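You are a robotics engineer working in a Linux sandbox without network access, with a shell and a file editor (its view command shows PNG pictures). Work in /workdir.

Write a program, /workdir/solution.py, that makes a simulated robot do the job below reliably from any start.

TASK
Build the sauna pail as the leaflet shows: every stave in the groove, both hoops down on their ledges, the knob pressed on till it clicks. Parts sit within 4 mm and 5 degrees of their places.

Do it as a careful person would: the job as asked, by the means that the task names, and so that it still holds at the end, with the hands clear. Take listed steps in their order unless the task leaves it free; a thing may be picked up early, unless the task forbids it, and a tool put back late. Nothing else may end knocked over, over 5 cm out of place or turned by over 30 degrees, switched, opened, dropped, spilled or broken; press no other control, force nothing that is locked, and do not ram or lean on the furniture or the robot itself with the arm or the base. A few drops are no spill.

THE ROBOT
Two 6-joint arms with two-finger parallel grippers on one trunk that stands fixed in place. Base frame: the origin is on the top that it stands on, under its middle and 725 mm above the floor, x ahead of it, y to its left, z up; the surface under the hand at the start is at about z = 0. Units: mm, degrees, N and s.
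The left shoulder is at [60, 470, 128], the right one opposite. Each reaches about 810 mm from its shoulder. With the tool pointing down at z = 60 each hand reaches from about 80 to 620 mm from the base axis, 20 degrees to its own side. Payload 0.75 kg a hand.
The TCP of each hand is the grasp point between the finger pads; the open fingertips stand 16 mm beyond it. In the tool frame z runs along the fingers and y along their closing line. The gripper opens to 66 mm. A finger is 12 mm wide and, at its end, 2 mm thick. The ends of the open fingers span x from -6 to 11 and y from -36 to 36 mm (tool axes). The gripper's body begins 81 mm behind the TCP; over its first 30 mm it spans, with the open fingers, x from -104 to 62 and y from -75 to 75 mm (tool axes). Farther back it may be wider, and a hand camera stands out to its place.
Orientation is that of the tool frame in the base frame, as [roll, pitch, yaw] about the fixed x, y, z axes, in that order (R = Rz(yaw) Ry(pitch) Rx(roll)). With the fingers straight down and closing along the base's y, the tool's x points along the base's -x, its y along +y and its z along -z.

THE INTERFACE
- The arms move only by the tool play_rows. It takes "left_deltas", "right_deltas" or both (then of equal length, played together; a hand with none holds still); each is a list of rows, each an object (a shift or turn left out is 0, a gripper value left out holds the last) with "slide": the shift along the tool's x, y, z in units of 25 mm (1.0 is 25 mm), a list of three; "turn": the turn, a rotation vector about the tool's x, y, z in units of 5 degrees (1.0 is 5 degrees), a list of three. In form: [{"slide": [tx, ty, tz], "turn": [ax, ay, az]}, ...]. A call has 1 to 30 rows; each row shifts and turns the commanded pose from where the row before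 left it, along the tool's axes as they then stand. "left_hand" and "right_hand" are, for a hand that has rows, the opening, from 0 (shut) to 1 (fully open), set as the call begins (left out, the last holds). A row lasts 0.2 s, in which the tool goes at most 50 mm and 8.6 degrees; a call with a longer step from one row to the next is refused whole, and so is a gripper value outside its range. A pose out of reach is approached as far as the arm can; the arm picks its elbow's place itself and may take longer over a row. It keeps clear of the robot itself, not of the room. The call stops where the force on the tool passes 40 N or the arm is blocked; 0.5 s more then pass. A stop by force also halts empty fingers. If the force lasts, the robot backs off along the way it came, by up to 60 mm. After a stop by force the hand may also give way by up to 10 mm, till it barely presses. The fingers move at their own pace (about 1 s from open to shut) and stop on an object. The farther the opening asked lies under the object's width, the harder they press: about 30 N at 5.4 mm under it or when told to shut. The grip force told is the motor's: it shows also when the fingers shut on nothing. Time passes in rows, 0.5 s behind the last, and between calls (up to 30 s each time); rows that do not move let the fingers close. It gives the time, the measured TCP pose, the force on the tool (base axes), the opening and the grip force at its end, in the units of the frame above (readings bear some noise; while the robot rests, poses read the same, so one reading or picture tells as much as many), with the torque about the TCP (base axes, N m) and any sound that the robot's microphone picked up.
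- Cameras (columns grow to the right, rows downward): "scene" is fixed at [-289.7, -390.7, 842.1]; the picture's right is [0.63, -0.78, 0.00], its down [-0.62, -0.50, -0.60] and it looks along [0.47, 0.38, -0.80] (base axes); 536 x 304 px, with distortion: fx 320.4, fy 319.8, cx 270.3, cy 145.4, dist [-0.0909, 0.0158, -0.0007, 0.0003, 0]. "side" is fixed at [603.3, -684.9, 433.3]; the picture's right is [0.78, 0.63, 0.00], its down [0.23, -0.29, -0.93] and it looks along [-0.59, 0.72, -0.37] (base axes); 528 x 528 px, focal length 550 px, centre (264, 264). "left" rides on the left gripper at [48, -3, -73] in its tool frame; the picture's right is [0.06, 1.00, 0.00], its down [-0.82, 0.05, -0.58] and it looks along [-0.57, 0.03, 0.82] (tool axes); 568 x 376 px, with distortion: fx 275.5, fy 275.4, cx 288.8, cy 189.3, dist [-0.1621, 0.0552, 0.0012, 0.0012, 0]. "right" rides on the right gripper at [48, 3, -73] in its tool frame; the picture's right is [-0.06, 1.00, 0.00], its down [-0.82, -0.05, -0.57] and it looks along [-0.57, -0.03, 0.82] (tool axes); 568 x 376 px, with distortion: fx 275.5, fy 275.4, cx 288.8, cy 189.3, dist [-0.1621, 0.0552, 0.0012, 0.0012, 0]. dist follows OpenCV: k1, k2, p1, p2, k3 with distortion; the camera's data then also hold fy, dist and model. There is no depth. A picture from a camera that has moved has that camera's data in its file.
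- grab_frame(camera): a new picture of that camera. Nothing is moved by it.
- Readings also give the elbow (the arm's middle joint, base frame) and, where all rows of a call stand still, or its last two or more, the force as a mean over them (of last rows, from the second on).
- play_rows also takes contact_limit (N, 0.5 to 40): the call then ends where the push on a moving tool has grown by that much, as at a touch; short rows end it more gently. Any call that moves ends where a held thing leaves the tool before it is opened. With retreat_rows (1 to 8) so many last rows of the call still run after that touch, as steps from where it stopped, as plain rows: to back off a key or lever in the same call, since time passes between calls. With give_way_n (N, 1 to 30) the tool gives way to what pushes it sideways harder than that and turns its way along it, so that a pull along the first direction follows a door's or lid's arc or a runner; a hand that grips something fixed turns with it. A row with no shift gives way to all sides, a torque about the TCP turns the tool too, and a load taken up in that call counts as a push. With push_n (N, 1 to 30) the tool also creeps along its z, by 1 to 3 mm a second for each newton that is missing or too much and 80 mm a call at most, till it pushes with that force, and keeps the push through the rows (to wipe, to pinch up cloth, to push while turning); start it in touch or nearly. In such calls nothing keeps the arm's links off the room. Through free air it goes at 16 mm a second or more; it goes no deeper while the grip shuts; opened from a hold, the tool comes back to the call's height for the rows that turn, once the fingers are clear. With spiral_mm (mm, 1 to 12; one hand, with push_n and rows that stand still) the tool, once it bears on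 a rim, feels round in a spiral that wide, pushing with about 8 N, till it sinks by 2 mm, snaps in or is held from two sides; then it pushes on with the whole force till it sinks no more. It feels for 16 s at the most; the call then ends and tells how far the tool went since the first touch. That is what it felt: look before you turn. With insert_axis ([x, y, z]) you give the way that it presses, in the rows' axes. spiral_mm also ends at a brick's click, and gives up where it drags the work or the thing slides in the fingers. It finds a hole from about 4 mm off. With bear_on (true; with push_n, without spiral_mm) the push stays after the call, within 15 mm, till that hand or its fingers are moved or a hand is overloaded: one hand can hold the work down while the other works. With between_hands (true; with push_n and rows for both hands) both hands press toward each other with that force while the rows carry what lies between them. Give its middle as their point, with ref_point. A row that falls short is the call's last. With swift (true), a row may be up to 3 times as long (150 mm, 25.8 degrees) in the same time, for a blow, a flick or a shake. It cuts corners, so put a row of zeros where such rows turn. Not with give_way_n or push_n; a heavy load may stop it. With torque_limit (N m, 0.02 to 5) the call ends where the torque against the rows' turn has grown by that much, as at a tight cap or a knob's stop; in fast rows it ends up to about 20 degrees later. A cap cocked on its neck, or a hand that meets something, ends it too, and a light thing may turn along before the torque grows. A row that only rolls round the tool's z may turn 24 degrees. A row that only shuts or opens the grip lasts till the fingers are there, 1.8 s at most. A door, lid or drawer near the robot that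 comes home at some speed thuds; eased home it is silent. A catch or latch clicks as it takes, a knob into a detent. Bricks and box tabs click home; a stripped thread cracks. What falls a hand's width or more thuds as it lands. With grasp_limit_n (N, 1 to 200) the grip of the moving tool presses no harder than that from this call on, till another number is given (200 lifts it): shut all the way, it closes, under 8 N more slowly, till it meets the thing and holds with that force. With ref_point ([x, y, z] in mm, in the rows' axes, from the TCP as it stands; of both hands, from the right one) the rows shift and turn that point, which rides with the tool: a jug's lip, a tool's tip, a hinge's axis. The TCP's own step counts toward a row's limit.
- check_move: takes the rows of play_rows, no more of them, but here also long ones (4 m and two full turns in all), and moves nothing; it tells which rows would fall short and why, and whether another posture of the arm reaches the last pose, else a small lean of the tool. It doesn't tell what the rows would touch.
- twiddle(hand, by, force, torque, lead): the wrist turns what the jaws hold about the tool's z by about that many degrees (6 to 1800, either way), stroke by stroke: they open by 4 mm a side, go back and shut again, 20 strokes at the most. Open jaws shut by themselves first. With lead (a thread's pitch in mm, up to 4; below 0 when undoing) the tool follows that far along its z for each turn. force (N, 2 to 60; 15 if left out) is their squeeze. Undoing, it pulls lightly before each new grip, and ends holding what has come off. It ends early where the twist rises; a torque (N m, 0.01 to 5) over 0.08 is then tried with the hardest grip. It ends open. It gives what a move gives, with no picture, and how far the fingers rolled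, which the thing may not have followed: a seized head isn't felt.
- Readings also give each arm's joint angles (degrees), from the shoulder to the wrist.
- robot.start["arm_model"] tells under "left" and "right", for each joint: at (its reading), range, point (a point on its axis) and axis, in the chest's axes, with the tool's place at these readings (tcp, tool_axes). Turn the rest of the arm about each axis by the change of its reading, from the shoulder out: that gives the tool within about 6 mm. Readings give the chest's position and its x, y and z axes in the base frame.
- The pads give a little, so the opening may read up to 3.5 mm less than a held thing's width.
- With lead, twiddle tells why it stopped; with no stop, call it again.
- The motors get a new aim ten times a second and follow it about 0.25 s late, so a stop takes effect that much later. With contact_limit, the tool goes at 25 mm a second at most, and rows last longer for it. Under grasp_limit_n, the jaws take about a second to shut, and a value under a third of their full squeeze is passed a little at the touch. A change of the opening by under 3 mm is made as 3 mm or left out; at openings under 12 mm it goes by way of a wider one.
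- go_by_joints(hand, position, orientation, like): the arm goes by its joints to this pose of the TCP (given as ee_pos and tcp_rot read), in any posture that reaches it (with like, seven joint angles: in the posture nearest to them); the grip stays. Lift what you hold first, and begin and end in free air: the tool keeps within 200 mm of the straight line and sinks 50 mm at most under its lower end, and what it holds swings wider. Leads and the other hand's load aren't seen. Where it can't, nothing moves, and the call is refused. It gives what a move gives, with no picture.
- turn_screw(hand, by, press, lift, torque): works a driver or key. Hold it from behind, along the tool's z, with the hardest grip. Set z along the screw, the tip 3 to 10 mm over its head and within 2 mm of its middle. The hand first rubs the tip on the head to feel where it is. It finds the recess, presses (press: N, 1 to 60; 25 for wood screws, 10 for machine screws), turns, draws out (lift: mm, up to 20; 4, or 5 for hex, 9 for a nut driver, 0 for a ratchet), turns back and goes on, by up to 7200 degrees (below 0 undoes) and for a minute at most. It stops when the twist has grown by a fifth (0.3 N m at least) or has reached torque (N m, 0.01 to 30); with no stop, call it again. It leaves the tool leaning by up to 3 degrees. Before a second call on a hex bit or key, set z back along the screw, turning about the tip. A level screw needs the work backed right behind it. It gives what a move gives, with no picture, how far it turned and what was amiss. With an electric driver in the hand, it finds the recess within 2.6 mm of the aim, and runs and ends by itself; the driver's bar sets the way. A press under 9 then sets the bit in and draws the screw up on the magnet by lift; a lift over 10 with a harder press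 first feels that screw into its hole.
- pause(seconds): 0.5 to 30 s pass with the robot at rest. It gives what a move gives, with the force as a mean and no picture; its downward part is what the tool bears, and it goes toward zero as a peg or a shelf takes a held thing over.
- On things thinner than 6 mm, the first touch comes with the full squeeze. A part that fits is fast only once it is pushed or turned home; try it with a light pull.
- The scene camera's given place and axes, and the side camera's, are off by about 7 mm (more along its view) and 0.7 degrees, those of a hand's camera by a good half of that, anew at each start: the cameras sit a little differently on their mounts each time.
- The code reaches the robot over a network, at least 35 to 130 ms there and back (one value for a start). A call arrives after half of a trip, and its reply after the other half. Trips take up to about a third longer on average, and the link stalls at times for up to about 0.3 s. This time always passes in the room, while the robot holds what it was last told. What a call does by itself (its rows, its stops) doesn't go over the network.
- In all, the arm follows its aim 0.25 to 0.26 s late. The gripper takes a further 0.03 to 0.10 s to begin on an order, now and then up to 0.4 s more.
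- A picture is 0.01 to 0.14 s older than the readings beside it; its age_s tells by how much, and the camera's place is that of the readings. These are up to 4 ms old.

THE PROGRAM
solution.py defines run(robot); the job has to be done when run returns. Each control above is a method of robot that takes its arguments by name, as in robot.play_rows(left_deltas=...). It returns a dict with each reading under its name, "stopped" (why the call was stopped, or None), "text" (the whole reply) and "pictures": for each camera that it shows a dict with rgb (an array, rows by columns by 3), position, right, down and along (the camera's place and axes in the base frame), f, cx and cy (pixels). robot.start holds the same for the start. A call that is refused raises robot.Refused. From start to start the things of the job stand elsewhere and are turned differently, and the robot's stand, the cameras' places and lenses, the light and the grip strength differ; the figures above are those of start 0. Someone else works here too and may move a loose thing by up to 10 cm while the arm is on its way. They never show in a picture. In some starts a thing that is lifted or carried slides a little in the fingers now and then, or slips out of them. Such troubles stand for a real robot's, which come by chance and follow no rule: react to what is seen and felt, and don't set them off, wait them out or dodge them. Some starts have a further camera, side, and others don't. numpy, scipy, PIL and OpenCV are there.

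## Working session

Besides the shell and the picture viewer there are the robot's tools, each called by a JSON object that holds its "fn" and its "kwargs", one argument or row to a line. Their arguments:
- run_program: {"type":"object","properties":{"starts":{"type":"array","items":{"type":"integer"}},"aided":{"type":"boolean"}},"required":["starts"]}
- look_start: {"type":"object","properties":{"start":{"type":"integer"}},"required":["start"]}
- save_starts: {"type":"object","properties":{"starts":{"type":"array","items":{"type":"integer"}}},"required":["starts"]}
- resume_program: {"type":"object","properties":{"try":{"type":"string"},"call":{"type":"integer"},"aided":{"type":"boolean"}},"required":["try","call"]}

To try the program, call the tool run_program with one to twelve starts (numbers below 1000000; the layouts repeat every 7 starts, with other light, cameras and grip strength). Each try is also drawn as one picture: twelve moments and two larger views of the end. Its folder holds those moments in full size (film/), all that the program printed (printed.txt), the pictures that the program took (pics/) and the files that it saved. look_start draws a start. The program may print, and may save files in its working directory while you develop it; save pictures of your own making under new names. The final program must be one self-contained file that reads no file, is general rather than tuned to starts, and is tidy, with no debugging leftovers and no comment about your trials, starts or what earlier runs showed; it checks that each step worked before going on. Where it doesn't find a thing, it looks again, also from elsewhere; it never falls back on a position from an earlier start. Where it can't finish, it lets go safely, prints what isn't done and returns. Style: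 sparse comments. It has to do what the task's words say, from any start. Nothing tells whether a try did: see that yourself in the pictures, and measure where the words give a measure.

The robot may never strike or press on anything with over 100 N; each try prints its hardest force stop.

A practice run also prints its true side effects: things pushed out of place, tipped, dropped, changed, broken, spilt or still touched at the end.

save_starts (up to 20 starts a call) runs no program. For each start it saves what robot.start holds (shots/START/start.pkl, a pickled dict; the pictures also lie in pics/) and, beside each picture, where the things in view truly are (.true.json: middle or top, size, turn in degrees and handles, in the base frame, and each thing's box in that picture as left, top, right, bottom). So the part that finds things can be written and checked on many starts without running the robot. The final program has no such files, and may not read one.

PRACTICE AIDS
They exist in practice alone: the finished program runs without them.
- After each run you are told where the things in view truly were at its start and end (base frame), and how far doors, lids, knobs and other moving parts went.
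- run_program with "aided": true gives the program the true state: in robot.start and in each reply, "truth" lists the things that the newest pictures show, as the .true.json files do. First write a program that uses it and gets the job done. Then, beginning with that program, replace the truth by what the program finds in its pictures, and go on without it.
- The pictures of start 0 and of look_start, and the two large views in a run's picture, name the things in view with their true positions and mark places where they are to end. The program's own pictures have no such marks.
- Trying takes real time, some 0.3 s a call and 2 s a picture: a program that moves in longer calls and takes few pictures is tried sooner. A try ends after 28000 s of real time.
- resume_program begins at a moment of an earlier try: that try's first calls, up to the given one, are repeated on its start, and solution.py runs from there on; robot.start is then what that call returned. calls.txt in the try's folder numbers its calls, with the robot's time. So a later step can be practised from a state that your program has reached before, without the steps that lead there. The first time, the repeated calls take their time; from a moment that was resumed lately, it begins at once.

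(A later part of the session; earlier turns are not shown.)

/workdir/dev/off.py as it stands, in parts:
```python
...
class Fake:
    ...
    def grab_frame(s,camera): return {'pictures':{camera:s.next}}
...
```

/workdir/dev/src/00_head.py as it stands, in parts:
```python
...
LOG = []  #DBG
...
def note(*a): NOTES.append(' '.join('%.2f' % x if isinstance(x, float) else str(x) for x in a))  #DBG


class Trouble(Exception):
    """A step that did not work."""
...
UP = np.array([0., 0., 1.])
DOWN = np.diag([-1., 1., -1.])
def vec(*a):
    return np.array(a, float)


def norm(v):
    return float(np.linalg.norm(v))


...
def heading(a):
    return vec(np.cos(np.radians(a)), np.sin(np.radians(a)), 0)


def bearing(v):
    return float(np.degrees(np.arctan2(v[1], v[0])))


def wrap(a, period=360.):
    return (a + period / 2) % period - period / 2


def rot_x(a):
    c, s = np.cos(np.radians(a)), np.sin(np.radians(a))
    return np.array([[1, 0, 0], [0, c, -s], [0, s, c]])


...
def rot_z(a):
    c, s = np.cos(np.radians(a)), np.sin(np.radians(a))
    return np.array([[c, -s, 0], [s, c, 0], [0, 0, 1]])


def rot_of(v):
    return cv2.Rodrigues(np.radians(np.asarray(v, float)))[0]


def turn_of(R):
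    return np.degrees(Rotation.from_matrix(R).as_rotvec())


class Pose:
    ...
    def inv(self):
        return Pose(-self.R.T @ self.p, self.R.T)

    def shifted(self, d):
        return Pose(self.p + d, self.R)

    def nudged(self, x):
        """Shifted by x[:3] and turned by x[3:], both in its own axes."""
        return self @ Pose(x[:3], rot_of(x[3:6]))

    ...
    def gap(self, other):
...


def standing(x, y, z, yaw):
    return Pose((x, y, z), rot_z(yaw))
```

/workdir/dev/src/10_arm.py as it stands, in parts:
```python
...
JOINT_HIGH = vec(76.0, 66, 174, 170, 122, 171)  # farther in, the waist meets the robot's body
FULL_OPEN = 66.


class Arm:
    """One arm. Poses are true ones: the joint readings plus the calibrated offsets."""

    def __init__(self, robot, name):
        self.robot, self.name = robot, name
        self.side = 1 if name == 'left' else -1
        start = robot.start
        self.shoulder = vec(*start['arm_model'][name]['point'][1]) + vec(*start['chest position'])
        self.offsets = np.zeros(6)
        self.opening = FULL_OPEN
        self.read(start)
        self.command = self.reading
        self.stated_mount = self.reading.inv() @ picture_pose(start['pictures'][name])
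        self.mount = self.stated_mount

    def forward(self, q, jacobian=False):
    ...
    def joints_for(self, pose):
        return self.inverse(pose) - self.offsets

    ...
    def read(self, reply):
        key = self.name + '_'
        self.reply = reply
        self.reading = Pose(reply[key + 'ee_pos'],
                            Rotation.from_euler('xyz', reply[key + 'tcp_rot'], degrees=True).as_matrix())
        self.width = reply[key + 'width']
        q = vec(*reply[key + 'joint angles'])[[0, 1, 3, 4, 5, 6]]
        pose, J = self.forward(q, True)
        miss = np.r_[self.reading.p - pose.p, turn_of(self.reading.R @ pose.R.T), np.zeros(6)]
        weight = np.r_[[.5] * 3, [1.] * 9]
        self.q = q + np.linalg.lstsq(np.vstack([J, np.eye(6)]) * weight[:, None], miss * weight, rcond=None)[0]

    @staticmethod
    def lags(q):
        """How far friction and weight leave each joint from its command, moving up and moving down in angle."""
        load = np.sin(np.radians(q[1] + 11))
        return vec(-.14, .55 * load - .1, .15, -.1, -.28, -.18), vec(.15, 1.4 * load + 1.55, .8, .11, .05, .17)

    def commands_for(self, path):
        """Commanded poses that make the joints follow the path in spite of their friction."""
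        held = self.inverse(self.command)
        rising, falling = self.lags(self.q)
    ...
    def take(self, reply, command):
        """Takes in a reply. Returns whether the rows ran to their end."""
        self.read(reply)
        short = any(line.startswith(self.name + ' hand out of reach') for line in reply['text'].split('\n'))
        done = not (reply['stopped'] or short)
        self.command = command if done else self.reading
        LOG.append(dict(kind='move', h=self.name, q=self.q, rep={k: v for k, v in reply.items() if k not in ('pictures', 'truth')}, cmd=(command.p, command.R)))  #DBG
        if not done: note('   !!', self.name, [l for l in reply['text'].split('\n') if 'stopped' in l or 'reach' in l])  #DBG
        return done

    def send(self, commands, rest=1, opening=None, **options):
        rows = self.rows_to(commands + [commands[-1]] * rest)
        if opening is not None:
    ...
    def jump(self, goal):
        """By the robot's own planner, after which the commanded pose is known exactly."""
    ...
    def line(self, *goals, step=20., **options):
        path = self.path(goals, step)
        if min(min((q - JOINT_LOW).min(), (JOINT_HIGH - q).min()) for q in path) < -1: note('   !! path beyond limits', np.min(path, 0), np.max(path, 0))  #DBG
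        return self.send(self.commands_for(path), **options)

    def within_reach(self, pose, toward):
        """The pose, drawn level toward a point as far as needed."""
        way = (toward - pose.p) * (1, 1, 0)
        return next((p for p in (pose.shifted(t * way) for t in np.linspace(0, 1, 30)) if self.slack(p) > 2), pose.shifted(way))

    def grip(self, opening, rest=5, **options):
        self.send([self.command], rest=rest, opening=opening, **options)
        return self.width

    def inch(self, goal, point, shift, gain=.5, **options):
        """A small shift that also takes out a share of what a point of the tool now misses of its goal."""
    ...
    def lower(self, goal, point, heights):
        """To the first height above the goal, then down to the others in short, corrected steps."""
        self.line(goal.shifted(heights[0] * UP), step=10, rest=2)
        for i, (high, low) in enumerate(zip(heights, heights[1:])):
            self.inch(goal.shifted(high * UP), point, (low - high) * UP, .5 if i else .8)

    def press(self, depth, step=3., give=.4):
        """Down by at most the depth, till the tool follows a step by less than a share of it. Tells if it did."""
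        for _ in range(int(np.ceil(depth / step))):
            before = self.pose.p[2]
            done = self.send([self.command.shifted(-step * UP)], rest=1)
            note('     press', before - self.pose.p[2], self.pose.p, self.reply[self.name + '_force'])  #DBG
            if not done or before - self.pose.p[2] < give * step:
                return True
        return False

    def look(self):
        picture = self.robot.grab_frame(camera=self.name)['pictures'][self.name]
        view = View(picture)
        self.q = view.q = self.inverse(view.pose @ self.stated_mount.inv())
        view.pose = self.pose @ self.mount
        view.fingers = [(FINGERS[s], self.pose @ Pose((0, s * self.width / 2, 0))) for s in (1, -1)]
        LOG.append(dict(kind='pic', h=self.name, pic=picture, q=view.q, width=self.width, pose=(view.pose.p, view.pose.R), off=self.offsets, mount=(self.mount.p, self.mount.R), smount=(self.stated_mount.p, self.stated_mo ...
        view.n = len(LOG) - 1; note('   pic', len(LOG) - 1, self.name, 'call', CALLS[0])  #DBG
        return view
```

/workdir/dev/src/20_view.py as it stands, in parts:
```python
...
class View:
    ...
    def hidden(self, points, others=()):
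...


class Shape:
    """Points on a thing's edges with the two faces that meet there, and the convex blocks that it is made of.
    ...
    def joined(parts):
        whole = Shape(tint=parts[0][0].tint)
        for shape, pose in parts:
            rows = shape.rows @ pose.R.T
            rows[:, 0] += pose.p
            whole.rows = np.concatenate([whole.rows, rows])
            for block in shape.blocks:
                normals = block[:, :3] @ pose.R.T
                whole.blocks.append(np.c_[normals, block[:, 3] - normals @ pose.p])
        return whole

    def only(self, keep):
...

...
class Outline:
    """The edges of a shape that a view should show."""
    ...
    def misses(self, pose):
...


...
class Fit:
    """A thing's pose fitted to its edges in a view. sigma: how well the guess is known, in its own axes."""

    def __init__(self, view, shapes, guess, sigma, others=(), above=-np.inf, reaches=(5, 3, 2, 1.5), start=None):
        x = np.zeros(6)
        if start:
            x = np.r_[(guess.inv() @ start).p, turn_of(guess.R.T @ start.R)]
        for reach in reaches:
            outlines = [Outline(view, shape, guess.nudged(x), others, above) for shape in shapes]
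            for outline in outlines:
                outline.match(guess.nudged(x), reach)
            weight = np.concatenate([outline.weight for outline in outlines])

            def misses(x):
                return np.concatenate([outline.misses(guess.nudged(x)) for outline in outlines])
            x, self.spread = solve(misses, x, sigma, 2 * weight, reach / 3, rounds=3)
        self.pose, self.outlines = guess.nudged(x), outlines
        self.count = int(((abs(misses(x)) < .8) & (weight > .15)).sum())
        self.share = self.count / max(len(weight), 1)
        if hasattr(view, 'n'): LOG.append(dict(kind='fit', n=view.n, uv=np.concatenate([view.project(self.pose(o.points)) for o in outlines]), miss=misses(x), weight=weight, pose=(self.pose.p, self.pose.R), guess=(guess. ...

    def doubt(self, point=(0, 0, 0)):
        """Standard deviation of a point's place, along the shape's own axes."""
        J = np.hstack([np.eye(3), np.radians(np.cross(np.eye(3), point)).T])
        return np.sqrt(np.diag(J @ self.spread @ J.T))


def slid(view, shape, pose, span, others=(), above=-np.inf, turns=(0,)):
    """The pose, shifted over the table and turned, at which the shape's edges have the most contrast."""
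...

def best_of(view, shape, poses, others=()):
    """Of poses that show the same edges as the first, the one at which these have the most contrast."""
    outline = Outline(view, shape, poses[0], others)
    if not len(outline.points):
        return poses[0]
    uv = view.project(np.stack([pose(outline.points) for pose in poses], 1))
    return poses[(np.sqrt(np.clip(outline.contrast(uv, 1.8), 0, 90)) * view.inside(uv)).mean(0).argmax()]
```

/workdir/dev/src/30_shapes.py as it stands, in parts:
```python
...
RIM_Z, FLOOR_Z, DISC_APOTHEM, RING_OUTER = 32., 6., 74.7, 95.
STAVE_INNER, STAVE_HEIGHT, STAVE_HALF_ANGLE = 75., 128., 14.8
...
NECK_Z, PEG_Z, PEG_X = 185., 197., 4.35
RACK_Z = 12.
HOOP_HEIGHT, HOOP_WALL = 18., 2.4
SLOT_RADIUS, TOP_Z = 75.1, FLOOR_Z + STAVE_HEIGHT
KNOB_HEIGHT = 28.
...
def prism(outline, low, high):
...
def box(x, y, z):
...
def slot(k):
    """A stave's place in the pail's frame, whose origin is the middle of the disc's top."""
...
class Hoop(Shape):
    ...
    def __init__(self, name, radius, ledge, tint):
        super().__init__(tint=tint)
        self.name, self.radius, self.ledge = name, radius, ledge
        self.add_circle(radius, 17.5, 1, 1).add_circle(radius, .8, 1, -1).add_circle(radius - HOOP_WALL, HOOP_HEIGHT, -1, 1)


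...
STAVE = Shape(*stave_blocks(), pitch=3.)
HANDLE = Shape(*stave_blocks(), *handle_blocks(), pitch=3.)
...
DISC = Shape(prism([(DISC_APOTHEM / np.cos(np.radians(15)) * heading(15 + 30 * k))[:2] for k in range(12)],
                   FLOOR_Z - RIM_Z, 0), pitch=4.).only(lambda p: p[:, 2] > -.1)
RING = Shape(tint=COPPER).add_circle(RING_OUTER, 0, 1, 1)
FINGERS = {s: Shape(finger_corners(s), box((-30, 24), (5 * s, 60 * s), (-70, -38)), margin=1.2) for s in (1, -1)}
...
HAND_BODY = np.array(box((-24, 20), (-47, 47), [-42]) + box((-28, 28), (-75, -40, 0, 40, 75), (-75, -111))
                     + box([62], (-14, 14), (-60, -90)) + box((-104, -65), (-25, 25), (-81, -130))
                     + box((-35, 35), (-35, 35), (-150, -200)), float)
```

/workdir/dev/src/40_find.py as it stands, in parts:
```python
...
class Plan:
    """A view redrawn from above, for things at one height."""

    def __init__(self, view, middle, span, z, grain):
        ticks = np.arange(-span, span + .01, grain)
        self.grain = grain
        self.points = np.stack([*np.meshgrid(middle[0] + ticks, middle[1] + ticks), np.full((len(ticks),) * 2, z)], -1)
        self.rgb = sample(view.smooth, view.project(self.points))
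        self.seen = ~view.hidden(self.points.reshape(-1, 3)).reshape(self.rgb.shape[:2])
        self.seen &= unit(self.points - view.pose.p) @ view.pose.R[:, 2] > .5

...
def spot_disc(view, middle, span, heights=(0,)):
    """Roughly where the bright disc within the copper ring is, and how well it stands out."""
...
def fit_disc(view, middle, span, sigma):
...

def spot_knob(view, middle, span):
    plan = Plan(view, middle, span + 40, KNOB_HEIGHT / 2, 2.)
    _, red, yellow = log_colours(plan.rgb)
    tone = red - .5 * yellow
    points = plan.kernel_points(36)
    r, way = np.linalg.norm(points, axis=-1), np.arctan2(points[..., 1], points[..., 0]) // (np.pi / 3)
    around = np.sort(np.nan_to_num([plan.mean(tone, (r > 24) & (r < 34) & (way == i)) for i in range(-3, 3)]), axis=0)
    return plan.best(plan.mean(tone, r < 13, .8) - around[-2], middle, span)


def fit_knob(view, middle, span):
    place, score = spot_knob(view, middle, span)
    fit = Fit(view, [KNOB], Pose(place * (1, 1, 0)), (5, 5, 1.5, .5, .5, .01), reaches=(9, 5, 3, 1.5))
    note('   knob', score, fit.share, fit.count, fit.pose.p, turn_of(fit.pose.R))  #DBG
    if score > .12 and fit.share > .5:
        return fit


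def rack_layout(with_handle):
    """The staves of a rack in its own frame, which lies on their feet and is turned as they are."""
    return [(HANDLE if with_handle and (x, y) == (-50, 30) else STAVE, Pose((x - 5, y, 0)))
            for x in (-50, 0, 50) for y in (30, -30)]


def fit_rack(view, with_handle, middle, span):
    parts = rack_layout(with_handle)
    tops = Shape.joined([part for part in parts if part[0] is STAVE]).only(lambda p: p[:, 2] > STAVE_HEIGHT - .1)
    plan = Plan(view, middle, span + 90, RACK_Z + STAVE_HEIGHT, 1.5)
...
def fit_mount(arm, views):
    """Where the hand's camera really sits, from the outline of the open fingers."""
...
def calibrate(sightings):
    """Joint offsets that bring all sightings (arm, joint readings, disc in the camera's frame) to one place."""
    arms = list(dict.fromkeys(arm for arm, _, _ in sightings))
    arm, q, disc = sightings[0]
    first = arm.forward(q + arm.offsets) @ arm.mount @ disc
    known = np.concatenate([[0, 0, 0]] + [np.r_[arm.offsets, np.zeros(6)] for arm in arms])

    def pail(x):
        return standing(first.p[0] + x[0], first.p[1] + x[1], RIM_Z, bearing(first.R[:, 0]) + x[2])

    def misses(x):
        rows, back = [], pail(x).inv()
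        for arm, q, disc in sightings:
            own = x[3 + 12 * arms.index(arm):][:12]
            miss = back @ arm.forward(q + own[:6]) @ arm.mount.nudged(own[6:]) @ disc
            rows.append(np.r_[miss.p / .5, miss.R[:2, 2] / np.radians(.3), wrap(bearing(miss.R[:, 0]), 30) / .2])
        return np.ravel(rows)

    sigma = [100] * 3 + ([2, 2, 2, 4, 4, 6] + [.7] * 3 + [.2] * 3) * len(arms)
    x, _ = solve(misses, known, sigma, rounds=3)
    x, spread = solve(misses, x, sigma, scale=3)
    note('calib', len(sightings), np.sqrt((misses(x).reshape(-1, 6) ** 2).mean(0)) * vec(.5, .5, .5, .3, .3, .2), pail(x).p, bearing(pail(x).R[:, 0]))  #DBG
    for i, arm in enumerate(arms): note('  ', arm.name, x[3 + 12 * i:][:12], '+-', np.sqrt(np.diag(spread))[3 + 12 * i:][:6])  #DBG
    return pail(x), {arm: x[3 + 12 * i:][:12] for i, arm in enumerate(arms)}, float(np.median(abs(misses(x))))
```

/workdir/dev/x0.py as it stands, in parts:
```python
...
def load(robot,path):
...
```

```bash
cd /workdir/dev; cp -r src src_old; python3 - <<'E'
import re
def sub(f,a,b,n=1):
    s=open(f).read(); assert s.count(a)>=1,(f,a); open(f,'w').write(s.replace(a,b) if n==0 else s.replace(a,b,n))
f='src/00_head.py'
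sub(f,'''def standing(x, y, z, yaw):
    return Pose((x, y, z), rot_z(yaw))
''','''def standing(x, y, z, yaw):
    return Pose((x, y, z), rot_z(yaw))


def at_height(pose, z):
    return pose.shifted((z - pose.p[2]) * UP)


def level(pose, z):
    return standing(*pose.p[:2], z, bearing(pose.R[:, 0]))


def slant(pose):
    return float(np.degrees(np.arccos(min(pose.R[2, 2], 1))))


def leaning(towards, tilt, yaw):
    """The tool's axes: turned by yaw from straight down, then with the wrist tipped toward a bearing."""
    return rot_of(tilt * heading(towards + 90)) @ rot_z(yaw) @ DOWN
''')
f='src/10_arm.py'
sub(f,'''FULL_OPEN = 66.
''','''FULL_OPEN = 66.
TIP = vec(3, 0, 16)


class Load:
    """What a hand holds: its pose in the tool's frame, where it was taken, and the least opening that it fills."""

    def __init__(self, name, pose, origin, width):
        self.name, self.pose, self.origin, self.width = name, pose, origin, width
''')
sub(f,'''        self.opening = FULL_OPEN
        self.read''','''        self.opening, self.load, self.clicked = FULL_OPEN, None, False
        self.read''')
sub(f,'''        self.reply = reply
''','''        self.reply = reply  #DBG
''')
sub(f,'''        self.width = reply[key + 'width']
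''','''        self.width = reply[key + 'width']
        self.force = vec(*reply.get(key + 'mean force', reply[key + 'force']))
''')
sub(f,'''  #DBG
        return done

    def send''','''  #DBG
        self.clicked |= 'click' in reply['text']
        if self.load and self.width < self.load.width:
            name, self.load = self.load.name, None
            raise Trouble(f'the {name} slipped out of the {self.name} hand')
        return done

    def send''')
sub(f,'''        return self.send(self.commands_for(path), **options)
''','''        if not self.send(self.commands_for(path), **options) and self.pose.gap(goals[-1])[0] > 25:
            raise Trouble(f'the {self.name} arm was stopped on its way')
''')
sub(f,'''    def grip(self, opening, rest=5, **options):
        self.send([self.command], rest=rest, opening=opening, **options)
        return self.width
''','''    def grip(self, opening):
        self.load = None
        self.send([self.command], rest=5, opening=opening)

    def grasp(self, name, thing, low, high):
        """Shuts on a thing at this pose; it has to leave an opening between low and high."""
        opening, pose = self.opening, self.pose.inv() @ thing
        self.grip(0)
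        note('   width', self.width)  #DBG
        if not low < self.width < high:
            self.grip(opening)
            raise Trouble(f'the {self.name} hand missed the {name}')
        self.load = Load(name, pose, thing, low)

    def holding_at(self, thing):
        return thing @ self.load.pose.inv()

    @property
    def held(self):
        return self.pose @ self.load.pose
''')
sub(f,'''        """To the first height above the goal, then down to the others in short, corrected steps."""
        self.line(goal.shifted(heights[0] * UP), step=10, rest=2)
''','''        """Straight down to the first height above the goal, then on to the others in short, corrected steps."""
        self.line(goal.shifted((heights[0] + 8) * UP), goal.shifted(heights[0] * UP), step=6, rest=2)
''')
s=open(f).read()
a=s.index('    def press('); b=s.index('    def look(')
s=s[:a]+'''    def press(self, depth, force, outward=vec(0, 0, 0)):
        """Down by at most the depth, giving way sideways, till something clicks or bears the force."""
        top, free, self.clicked = self.pose.p[2], self.force, False
        for _ in range(30):
            borne = self.force - free
            note('     press', self.pose.p, borne, self.command.p - self.pose.p)  #DBG
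            if self.clicked or borne[2] > force or top - self.pose.p[2] > depth:
                break
            aside = np.clip(.25 * borne * (1, 1, 0), -1, 1) * (borne[2] > 3) + outward
            if not self.send([self.command.shifted(aside - 3 * UP)], rest=2):
                break

'''+s[b:]
open(f,'w').write(s)

f='src/30_shapes.py'
sub(f,'''        super().__init__(tint=tint)
        self.name, self.radius, self.ledge = name, radius, ledge
''','''        super().__init__(tint=tint, margin=2.)
        self.name, self.radius, self.ledge = name, radius, ledge
        self.pinch = vec(radius - HOOP_WALL / 2, 0, 0)
        piece = Shape(box((radius - 1.8, radius - 1.4), (-12, 12), (1.5, HOOP_HEIGHT - 1.5)))
        self.blocks = Shape.joined([(piece, Pose(R=rot_z(a))) for a in range(0, 360, 15)]).blocks
''')
sub(f,'''    @staticmethod
    def joined''','''    @staticmethod
    def joined''') if False else None
f='src/20_view.py'
sub(f,'''    def doubt(self, point=(0, 0, 0)):
        """Standard deviation of a point's place, along the shape's own axes."""
        J = np.hstack([np.eye(3), np.radians(np.cross(np.eye(3), point)).T])
        return np.sqrt(np.diag(J @ self.spread @ J.T))
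''','''    def doubt(self, point=(0, 0, 0)):  #DBG
        J = np.hstack([np.eye(3), np.radians(np.cross(np.eye(3), point)).T])  #DBG
        return np.sqrt(np.diag(J @ self.spread @ J.T))  #DBG
''')
sub(f,'''reaches=(5, 3, 2, 1.5), start=None):
        x = np.zeros(6)
        if start:
            x = np.r_[(guess.inv() @ start).p, turn_of(guess.R.T @ start.R)]
''','''reaches=(5, 3, 2, 1.5)):
        x = np.zeros(6)
''')
open(f,'a').write('''

def refit(view, shape, pose, pivot, moves, sigma, others=(), above=-np.inf, reaches=(6, 4, 2.5, 1.5)):
    """A fit near the pose, or near the best of some moves about a pivot if that fits clearly better."""
    centred, guess = Shape.joined([(shape, Pose(-pivot))]), pose @ Pose(pivot)
    moved = best_of(view, centred, [guess] + [guess @ move for move in moves], others, above)
    near, far = (Fit(view, [centred], start, sigma, others, above, reaches) for start in (guess, moved))
    fit = far if far.share > near.share + .08 else near
    if hasattr(view, 'n'): LOG.pop(-2 if fit is far else -1)  #DBG
    fit.pose = fit.pose @ Pose(-pivot)
    return fit
''')
sub(f,'''def best_of(view, shape, poses, others=()):''','''def best_of(view, shape, poses, others=(), above=-np.inf):''')
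sub(f,'''    outline = Outline(view, shape, poses[0], others)
''','''    outline = Outline(view, shape, poses[0], others, above)
''')
sub(f,'''        whole = Shape(tint=parts[0][0].tint)
''','''        whole = Shape(tint=parts[0][0].tint, pale=parts[0][0].pale)
''')
f='src/40_find.py'
sub(f,'''def spot_knob(view, middle, span):
    plan = Plan(view, middle, span + 40, KNOB_HEIGHT / 2, 2.)
''','''def spot_knob(view, middle, span, others):
    plan = Plan(view, middle, span + 40, KNOB_HEIGHT / 2, 2., others)
''')
sub(f,'''def fit_knob(view, middle, span):
    place, score = spot_knob(view, middle, span)''','''def fit_knob(view, middle, span, others):
    place, score = spot_knob(view, middle, span, others)''')
sub(f,'''def __init__(self, view, middle, span, z, grain):''','''def __init__(self, view, middle, span, z, grain, others=()):''')
sub(f,'''view.hidden(self.points.reshape(-1, 3))''','''view.hidden(self.points.reshape(-1, 3), others)''')
sub(f,'''    return [(HANDLE if with_handle and (x, y) == (-50, 30) else STAVE, Pose((x - 5, y, 0)))
            for x in (-50, 0, 50) for y in (30, -30)]


def fit_rack(view, with_handle, middle, span):
    parts = rack_layout(with_handle)
''','''    return [(HANDLE if with_handle and (x, y) == (-50, 30) else STAVE, Pose((x - 5, y, 0)))
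            for x in (-50, 0, 50) for y in (30, -30)]


def fit_rack(view, parts, middle, span):
''')
sub(f,'''    return pail(x), {arm: x[3 + 12 * i:][:12] for i, arm in enumerate(arms)}, float(np.median(abs(misses(x))))''','''    agreeing = int((abs(misses(x)).reshape(-1, 6).max(1) < 6).sum())
    return pail(x), {arm: x[3 + 12 * i:][:12] for i, arm in enumerate(arms)}, agreeing''')
sub(f,'''    """Joint offsets that bring all sightings (arm, joint readings, disc in the camera's frame) to one place."""''','''    """The pail's pose, the joint and camera offsets that bring the sightings of it together, and how many agree.

    A sighting is an arm, its joint readings and the disc's pose in its camera's frame.
    """''')
f='src/30_shapes.py'
sub(f,'''RING = Shape''','''BULK = Shape(prism([(104 * heading(a))[:2] for a in range(0, 360, 30)], -RIM_Z, TOP_Z - RIM_Z))
RING = Shape''')
E
cat > src/50_cell.py <<'E'


# ---------------------------------------------------------------- the job

FOOT = vec(8, 0, 0)  # the middle of a stave's foot
CARRY_Z = 155.  # a foot at this height passes over every plain stave
STAVE_SLIPS = [Pose((0, y, z), rot_x(a)) for y in range(-4, 5, 2) for z in np.arange(-19.5, 8, 1.5) for a in range(-6, 7, 3)]


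def stave_grip(shape, side, tilt):
    """The tool in a stave's frame, pinching its faces, with camera and wrist toward one side of it."""
    x, z = (5, 102) if shape is STAVE else (PEG_X, 144)
    return Pose((x, 0, z + tilt / 10), leaning(90 * side, tilt, 90 * side - 180)) @ Pose(-TIP)


class Job:
    def __init__(self, robot):
        self.robot = robot
        self.left, self.right = self.arms = Arm(robot, 'left'), Arm(robot, 'right')
        self.pail = self.pail_at_first = None
        self.racks = {}
        self.racked = {arm: rack_layout(arm is self.left) for arm in self.arms}
        self.placed = {}  # slot: shape and pose in the pail's frame

    def other(self, arm):
        return self.left if arm is self.right else self.right

    def scene(self):
        picture = self.robot.grab_frame(camera='scene')['pictures']['scene']
        LOG.append(dict(kind='scene', pic=picture)); note('   scene', len(LOG) - 1)  #DBG
        return View(picture)

    def park(self, arm):
        goal = Pose((250, 400 * arm.side, 310), DOWN)
        if arm.pose.gap(goal)[0] > 30:
            if arm.pose.p[2] < 200:
                arm.line(arm.pose.shifted(50 * UP), step=12)
            arm.line(arm.within_reach(at_height(arm.pose, max(arm.pose.p[2], 255)), goal.p), step=30)
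            arm.line(goal, step=35, opening=FULL_OPEN)

    def let_go(self):
        """Puts what the hands hold back where it was taken, and parks them."""
        for arm in sorted(self.arms, key=lambda arm: bool(arm.load)):
            if arm.load:
                home = arm.holding_at(arm.load.origin)
                if norm((arm.pose.p - home.p)[:2]) > 15:
                    height = home.p[2] + (CARRY_Z if 'stave' in arm.load.name else 225)
                    arm.line(arm.within_reach(at_height(arm.pose, height), home.p), at_height(home, height))
                arm.lower(home, TIP, (20, 14, 7, 1))
                arm.grip(min(arm.width + 20, FULL_OPEN))
            self.park(arm)

    def vantage(self, arm, target, axes, distance, above=12.):
        """The tool's pose from which its camera sees the target, so many degrees above the picture's middle."""
        camera = axes @ arm.mount.R
        return Pose(target - distance * camera @ rot_x(above)[:, 2], camera) @ arm.mount.inv()

    def standing_staves(self):
        return ([(shape, self.pail @ pose) for shape, pose in self.placed.values()]
                + [(shape, rack @ pose) for arm, rack in self.racks.items() for shape, pose in self.racked[arm]])

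    def room(self, tool):
        """How far the hand's body keeps from the table, the trunk, the racks and the pail."""
        columns = [((0, 0), 45, 500), (self.pail.p, RING_OUTER, TOP_Z if self.placed else RIM_Z)]
        columns += [(rack.p, 90, RACK_Z + (STAVE_HEIGHT if self.racked[arm] else 20)) for arm, rack in self.racks.items()]
        if self.placed:
            columns.append(((self.pail @ slot(0)).p, 28, FLOOR_Z + PEG_Z))
        points = tool(HAND_BODY)
        return min(points[:, 2].min(), *(np.maximum(np.linalg.norm(points[:, :2] - middle[:2], axis=1) - radius,
                                                    points[:, 2] - top).min() for middle, radius, top in columns))

    def strain(self, arm, *tools):
        """A cost for poses that are out of reach or too near to something."""
        return 20 * max(2 - min(map(arm.slack, tools)), 0) + 4 * max(10 - min(map(self.room, tools)), 0)

    # ------------------------------------------------------------ getting ready

    def calibrate(self):
        """Finds the pail's bottom and, from many views of it, what the joint readings are off by."""
        for arm in self.arms:
            arm.jump(arm.pose.shifted(20 * UP))
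            self.park(arm)
        sightings = []
        for arm in self.arms:
            own = self.sight_disc(arm)
            _, corrections, agreeing = calibrate(own) if own else (None, None, 0)
            if agreeing < max(4, len(own) - 1):
                raise Trouble(f'the {arm.name} hand got no steady view of the bottom')
            arm.offsets = corrections[arm][:6]
            sightings += own
        pail, corrections, agreeing = calibrate(sightings)
        if agreeing < len(sightings) - 2:
            raise Trouble('the hands do not agree on where the bottom is')
        self.pail = self.pail_at_first = standing(*pail.p, wrap(bearing(pail.R[:, 0]), 30))
        for arm in self.arms:
            arm.offsets, arm.mount = corrections[arm][:6], arm.mount.nudged(corrections[arm][6:])

    def sight_disc(self, arm):
        middle, score = spot_disc(self.scene(), vec(190, 0, RIM_Z), 220)
        note('scene disc', middle, score)  #DBG
        views, sightings = [], []
        for towards, tilt, yaw in ((20, 22, 0), (70, 30, 45), (60, 25, 100), (20, 28, 60), (-10, 32, 5),
                                   (10, 30, -45), (45, 22, -90), (75, 30, -30)):
            goals = (self.vantage(arm, middle, leaning(towards * arm.side, t, yaw * arm.side), 275, 14)
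                     for t in (tilt, tilt + 7, tilt + 14))
            goal = next((goal for goal in goals if arm.slack(goal) > 0 and goal.p[2] > 170), None)
            if goal:
                if not views:
                    arm.line(at_height(goal, 280), step=35)
                arm.line(goal, step=30, rest=2)
                views.append(arm.look())
        self.park(arm)
        if views:
            arm.mount = fit_mount(arm, views) or arm.mount
        for view in views:
            view.pose = arm.forward(view.q) @ arm.mount
            fit = fit_disc(view, middle, 110, (30, 30, 20, 6, 6, 15))
            note('  disc', (fit.share, fit.count) if fit else None)  #DBG
            if fit:
                sightings.append((arm, view.q, view.pose.inv() @ fit.pose))
        return sightings

    def find_rack(self, arm):
        middle = at_height(self.racks.get(arm, Pose((250, 240 * arm.side - 50, 0))), RACK_Z + STAVE_HEIGHT).p
        for shift, yaw in ((0, 0), (0, 60), (60, -30), (-60, 20)):
            target = middle + (0, shift, 0)
            goal = self.vantage(arm, target, leaning(30 * arm.side, 10, yaw * arm.side), 230, 18)
            arm.line(arm.within_reach(goal, arm.shoulder + (200, 0, 0)), step=30, rest=2)
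            fit = fit_rack(arm.look(), self.racked[arm], target, 120)
            if fit:
                self.racks[arm] = level(fit.pose, RACK_Z)
                return
        raise Trouble(f'the {arm.name} rack was not found')

    def see_pail(self, view, held=()):
        """Brings the pail's pose up to date from a close view. Tells whether the view agrees with it."""
        disc = DISC.only(lambda p: ~np.isin(np.round(np.arctan2(p[:, 1], p[:, 0]) * 6 / np.pi) % 12, list(self.placed)))
        others = [*self.standing_staves(), *held]
        fit = Fit(view, [disc, RING], level(self.pail, RIM_Z), (2, 2, 1, .3, .3, 1), others, reaches=(6, 4, 2.5, 1.5))
        note('   pail', fit.share, fit.count, fit.pose.p, turn_of(fit.pose.R), '+-', fit.doubt())  #DBG
        if fit.share > .6 and fit.count > 25:
            self.pail = fit.pose
        return fit.share > .6 or fit.count < 40 * fit.share or len(self.placed) > 6

    def find_pail(self, arm):
        """Looks for the pail afresh, as it may have been moved."""
        for yaw, tilt in ((0, 20), (60, 25), (-60, 25)):
            goal = self.vantage(arm, self.pail.p, leaning(40 * arm.side, tilt, yaw * arm.side), 370 if arm.load else 330, 14)
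            arm.line(arm.within_reach(at_height(arm.pose, goal.p[2]), goal.p), goal, step=25, rest=2)
            view, before = arm.look(), self.pail
            held = [(HANDLE, arm.held)] if arm.load else []
            if self.placed:
                whole = Shape.joined([*self.placed.values(), (DISC, Pose())])
                for span in (110, 10):
                    self.pail = slid(view, whole, self.pail, span, held, turns=range(-15, 16, 3))
            else:
                fit = fit_disc(view, self.pail.p, 130, (10, 10, 2, .5, .5, 15))
                turn = wrap(bearing((before.R.T @ fit.pose.R)[:, 0]), 30) if fit else 0
                self.pail = Pose(fit.pose.p, rot_z(turn) @ before.R) if fit else before
            if self.see_pail(view, held):
                return
            self.pail = before
        raise Trouble('the pail was not found')

    def move_pail(self):
        """Draws the empty pail a little away from the trunk, so that the arms reach every slot."""
        first, arm = self.pail_at_first, self.right
        yaw = bearing(first.R[:, 0])
        goal = standing(first.p[0] + np.clip(262 - first.p[0], 0, 44), first.p[1], RIM_Z, min(15, yaw + 25))
        for _ in range(5):
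            grip = Pose(R=rot_z(-25 - bearing(self.pail.R[:, 0]))) @ Pose((93.1, 0, 5), leaning(0, 0, 90))
            arm.line((level(self.pail, RIM_Z) @ grip).shifted(150 * UP), step=30, opening=40, rest=2)
            if not self.see_pail(arm.look()):
                self.find_pail(arm)
                continue
            pail = level(self.pail, RIM_Z)
            shift, turn = pail.gap(goal)
            note('drag', shift, turn)  #DBG
            if shift < 4 and turn < 3:
                return self.park(arm)
            arm.line((pail @ grip).shifted(35 * UP), opening=14)
            arm.lower(pail @ grip, TIP, (20, 14, 0))
            arm.grip(0)
            note('   width', arm.width)  #DBG
            if 1.5 < arm.width < 6:
                arm.line(goal @ grip, step=5, rest=2)
                self.pail = arm.pose @ grip.inv()
            arm.grip(14)
            arm.line(arm.pose.shifted(30 * UP), step=10)
        raise Trouble('the bottom could not be drawn within reach')

    # ------------------------------------------------------------ staves

    def plan_stave(self, arm, k):
        """Which stave to take for a slot, and how to hold it."""
        shape, place = HANDLE if k == 0 else STAVE, level(self.pail, RIM_Z) @ slot(k)
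        options = []
        for side, tilt in itertools.product((1, -1), range(0, 45, 2)):
            if k in (1, 2, 10, 11) and side != arm.side or k in (1, 11) and tilt < 12:
                continue  # the hand has to lean away from the handle
            grip = stave_grip(shape, side, tilt)
            slack = min(arm.slack(place @ Pose(shift) @ grip) for shift in ((0, 0, 0), (5, 0, 50)))
            for item in self.racked[arm]:
                if item[0] is shape:
                    tool = self.racks[arm] @ item[1] @ grip
                    both = min(slack, *(arm.slack(tool.shifted(z * UP)) - 1 for z in (0, 145)))
                    crowded = tilt > 20 and any(norm(pose.p - item[1].p - (0, 60 * side, 0)) < 1 for _, pose in self.racked[arm])
                    cost = (abs(tilt - 10) + 8 * ((k + side) % 12 in self.placed) + 40 * max(.6 - both, 0) + 50 * crowded
                            - side * arm.joints_for(tool)[0] / 20)
                    options.append((cost, both, item, grip, side, tilt))
        _, slack, item, grip, side, tilt = min(options, key=lambda option: option[0])
        note('== slot', k, arm.name, 'side', side, 'tilt', tilt, 'slack', slack, item[1].p)  #DBG
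        if slack < -.5:
            raise Trouble(f'slot {k} is out of reach')
        return item, grip

    def take_stave(self, arm, item, grip):
        shape, pose = item[0], self.racks[arm] @ item[1]
        others = [other for other in self.standing_staves() if norm(other[1].p - pose.p) > 1]
        above = (pose @ grip).shifted((37 if shape is STAVE else 60) * UP)
        arm.line(at_height(above, max(above.p[2], 235)), above, step=30, opening=36, rest=2)
        fit = Fit(arm.look(), [shape], pose, (3, 3, 1.2, .5, .5, 3), others, above=35, reaches=(10, 6, 3, 1.5))
        note('   rack stave', fit.share, fit.count, (pose.inv() @ fit.pose).p, turn_of(pose.R.T @ fit.pose.R))  #DBG
        if fit.share < .4:
            raise Trouble('a stave is not where it was')
        arm.lower(fit.pose @ grip, TIP, (10, 5, 0))
        arm.grasp('stave', fit.pose, 5, 14)
        held = arm.load.pose
        arm.load.pose = held.shifted(-held(grip(TIP)) * (0, 1, 0))
        arm.line(arm.pose.shifted(22 * UP), step=6)
        arm.line(at_height(fit.pose, CARRY_Z) @ grip, rest=2)
        self.see_held(arm, arm.look(), shape)

    def see_held(self, arm, view, shape):
        """Finds how the stave sits in the fingers now. Tells how far its foot has moved."""
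        before = arm.load.pose
        fit = refit(view, shape, arm.held, before.inv()(TIP), STAVE_SLIPS, (1, 1.5, 2, 1, .7, 1))
        if fit.share > .4:
            arm.load.pose = arm.pose.inv() @ fit.pose
        note('   in hand', fit.share, fit.count, (before.inv() @ arm.load.pose).p, turn_of(before.R.T @ arm.load.pose.R), '+-', fit.doubt((0, 0, -105)))  #DBG
        return norm(arm.load.pose.p - before.p)

    def see_placed(self, view, k, held=()):
        shape, pose = self.placed[k]
        others = [(s, self.pail @ p) for j, (s, p) in self.placed.items() if j != k] + list(held)
        raised = [Pose((0, 0, z)) for z in range(2, 28, 2)] if not held else []
        fit = refit(view, shape, self.pail @ pose, FOOT, raised, (.5, 1, 1, .3, .5, .5), others, RIM_Z + 3, (5, 3, 2, 1.5))
        now = slot(k).inv() @ self.pail.inv() @ fit.pose  #DBG
        note('   placed', k, fit.share, fit.count, now.p, turn_of(now.R))  #DBG
        seen = fit.share > .5 and fit.count > 15
        if seen:
            self.placed[k] = shape, self.pail.inv() @ fit.pose
        return seen

    def gap_middle(self, view, k, held):
        """How far along the groove the stave should stand from its slot's middle."""
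        aside = {}
        for side in (1, -1):
            j = (k + side) % 12
            if j in self.placed:
                self.see_placed(view, j, held)
                aside[side] = (slot(j).inv() @ self.placed[j][1])(vec(5, 0, 60))[1]
        note('   aside', aside)  #DBG
        if len(aside) == 2:
            return (aside[1] + aside[-1]) / 2
        return sum(side * np.clip(side * value, -1.5, 0) for side, value in aside.items())

    def set_stave(self, arm, k, shape):
        def tool(out, aside, height):
            """With the foot so far out from the slot, along it and above the rim."""
            return arm.holding_at(self.pail @ slot(k) @ Pose((out, aside, RIM_Z - FLOOR_Z + height)))

        def wide_of(height):
            return next((t for t in (tool(out, 0, height) for out in (15, 11, 8)) if arm.slack(t) > 0), tool(5, 0, height))

        home = arm.load.origin.p
        arm.line(arm.within_reach(wide_of(CARRY_Z - RIM_Z), home, 0), step=25)
        for attempt, extra in enumerate((0, 0, .6, -.6, 1.2, 0, .6)):
            arm.line(wide_of(30), step=15, rest=2)
            view = arm.look()
            self.see_held(arm, view, shape)
            if not self.see_pail(view, [(shape, arm.held)]):
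                arm.line(wide_of(CARRY_Z - RIM_Z))
                self.find_pail(arm)
                arm.line(arm.within_reach(wide_of(CARRY_Z), home, 0), arm.within_reach(wide_of(CARRY_Z - RIM_Z), home, 0))
                continue
            aside = self.gap_middle(view, k, [(shape, arm.held)])
            arm.line(tool(4.5, aside, 22), step=8)
            rim, foot = tool(.5 + extra, aside, 0), arm.load.pose(FOOT)
            arm.lower(rim, foot, (11, 7, 4, 1.5))
            note('   at rim', (self.pail @ slot(k)).inv()(arm.pose(foot)) - FOOT - (0, 0, 26))  #DBG
            arm.inch(rim.shifted(1.5 * UP), foot, -6 * UP, .3)
            if rim.p[2] - arm.pose.p[2] < 3.5:
                arm.inch(arm.pose, foot, -3 * UP)
            note('   depth', rim.p[2] - arm.pose.p[2], (self.pail @ slot(k)).inv()(arm.pose(foot)) - FOOT)  #DBG
            if rim.p[2] - arm.pose.p[2] > 3.5 and self.seat_stave(arm, k, shape, aside):
                return aside
            arm.line(tool(.5, aside, 14), step=8)
        raise Trouble(f'the stave for slot {k} does not enter the groove')

    def seat_stave(self, arm, k, shape, aside):
        """Takes a stave that has entered the groove down to its floor. Tells whether it got there."""
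        place, foot = self.pail @ slot(k) @ Pose((0, aside, 1.5)), arm.load.pose(FOOT)
        seated = arm.holding_at(place)
        for share in (.5, 1):
            depth = arm.pose(foot)[2] - seated(foot)[2]
            if depth > 14 and share == 1:
                break
            arm.inch(seated.shifted(depth * UP), foot, -share * depth * UP)
        self.see_held(arm, arm.look(), shape)
        miss = place.inv()(arm.held(FOOT)) - FOOT
        note('   seated', miss, slant(arm.held))  #DBG
        return miss[2] < 9 and abs(miss[0]) < 5 and abs(miss[1]) < 7

    def check_stave(self, arm, k, grip):
        """Looks whether the stave stands on the groove's floor, and presses it down if it is high."""
        for _ in range(3):
            view = arm.look()
            self.see_pail(view)
            seen = self.see_placed(view, k)
            shape, pose = self.placed[k]
            high = (slot(k).inv() @ pose).p[2]
            if seen and high < 2.5:
                return
            above = arm.pose
            if seen:
                top = vec(5, 0, STAVE_HEIGHT) if shape is STAVE else vec(PEG_X, 0, PEG_Z)
                arm.grip(0)
                arm.lower(self.pail @ pose @ Pose(top, grip.R) @ Pose(-TIP), TIP, (7, 4))
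                arm.press(high + 5, 10)
                self.placed[k] = shape, at_height(pose, FLOOR_Z - RIM_Z)
            arm.line(above.shifted(15 * UP), step=10, rest=2, opening=36)
        raise Trouble(f'the stave in slot {k} is not seen standing in the groove')

    def stave(self, arm, k):
        if arm not in self.racks:
            self.find_rack(arm)
        item, grip = self.plan_stave(arm, k)
        shape = item[0]
        if k not in self.placed:
            try:
                self.take_stave(arm, item, grip)
            except Trouble:
                self.let_go()
                self.find_rack(arm)
                raise
            aside = self.set_stave(arm, k, shape)
            arm.grip(28)
            self.racked[arm].remove(item)
            self.placed[k] = shape, slot(k) @ Pose((0, aside, 0))
            arm.line(arm.pose.shifted((50 if shape is STAVE else 65) * UP), step=12, rest=2)
        self.check_stave(arm, k, grip)
        arm.line(arm.within_reach(at_height(arm.pose, 240), self.racks[arm].p, 0), step=25)
E
python3 - <<'E'
def sub(f,a,b,n=1):
    s=open(f).read(); assert s.count(a)>=1,(f,a); open(f,'w').write(s.replace(a,b,n))
sub('/workdir/dev/src/10_arm.py','''    def within_reach(self, pose, toward):
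        """The pose, drawn level toward a point as far as needed."""
        way = (toward - pose.p) * (1, 1, 0)
        return next((p for p in (pose.shifted(t * way) for t in np.linspace(0, 1, 30)) if self.slack(p) > 2), pose.shifted(way))
''','''    def within_reach(self, pose, toward, slack=2.):
        """The pose, drawn level toward a point as far as needed."""
        way = (toward - pose.p) * (1, 1, 0)
        poses = [pose.shifted(t * way) for t in np.linspace(0, 1, 60)]
        return next((pose for pose in poses if self.slack(pose) > slack), poses[-1])
''')
E
```

```text
(no output)
```

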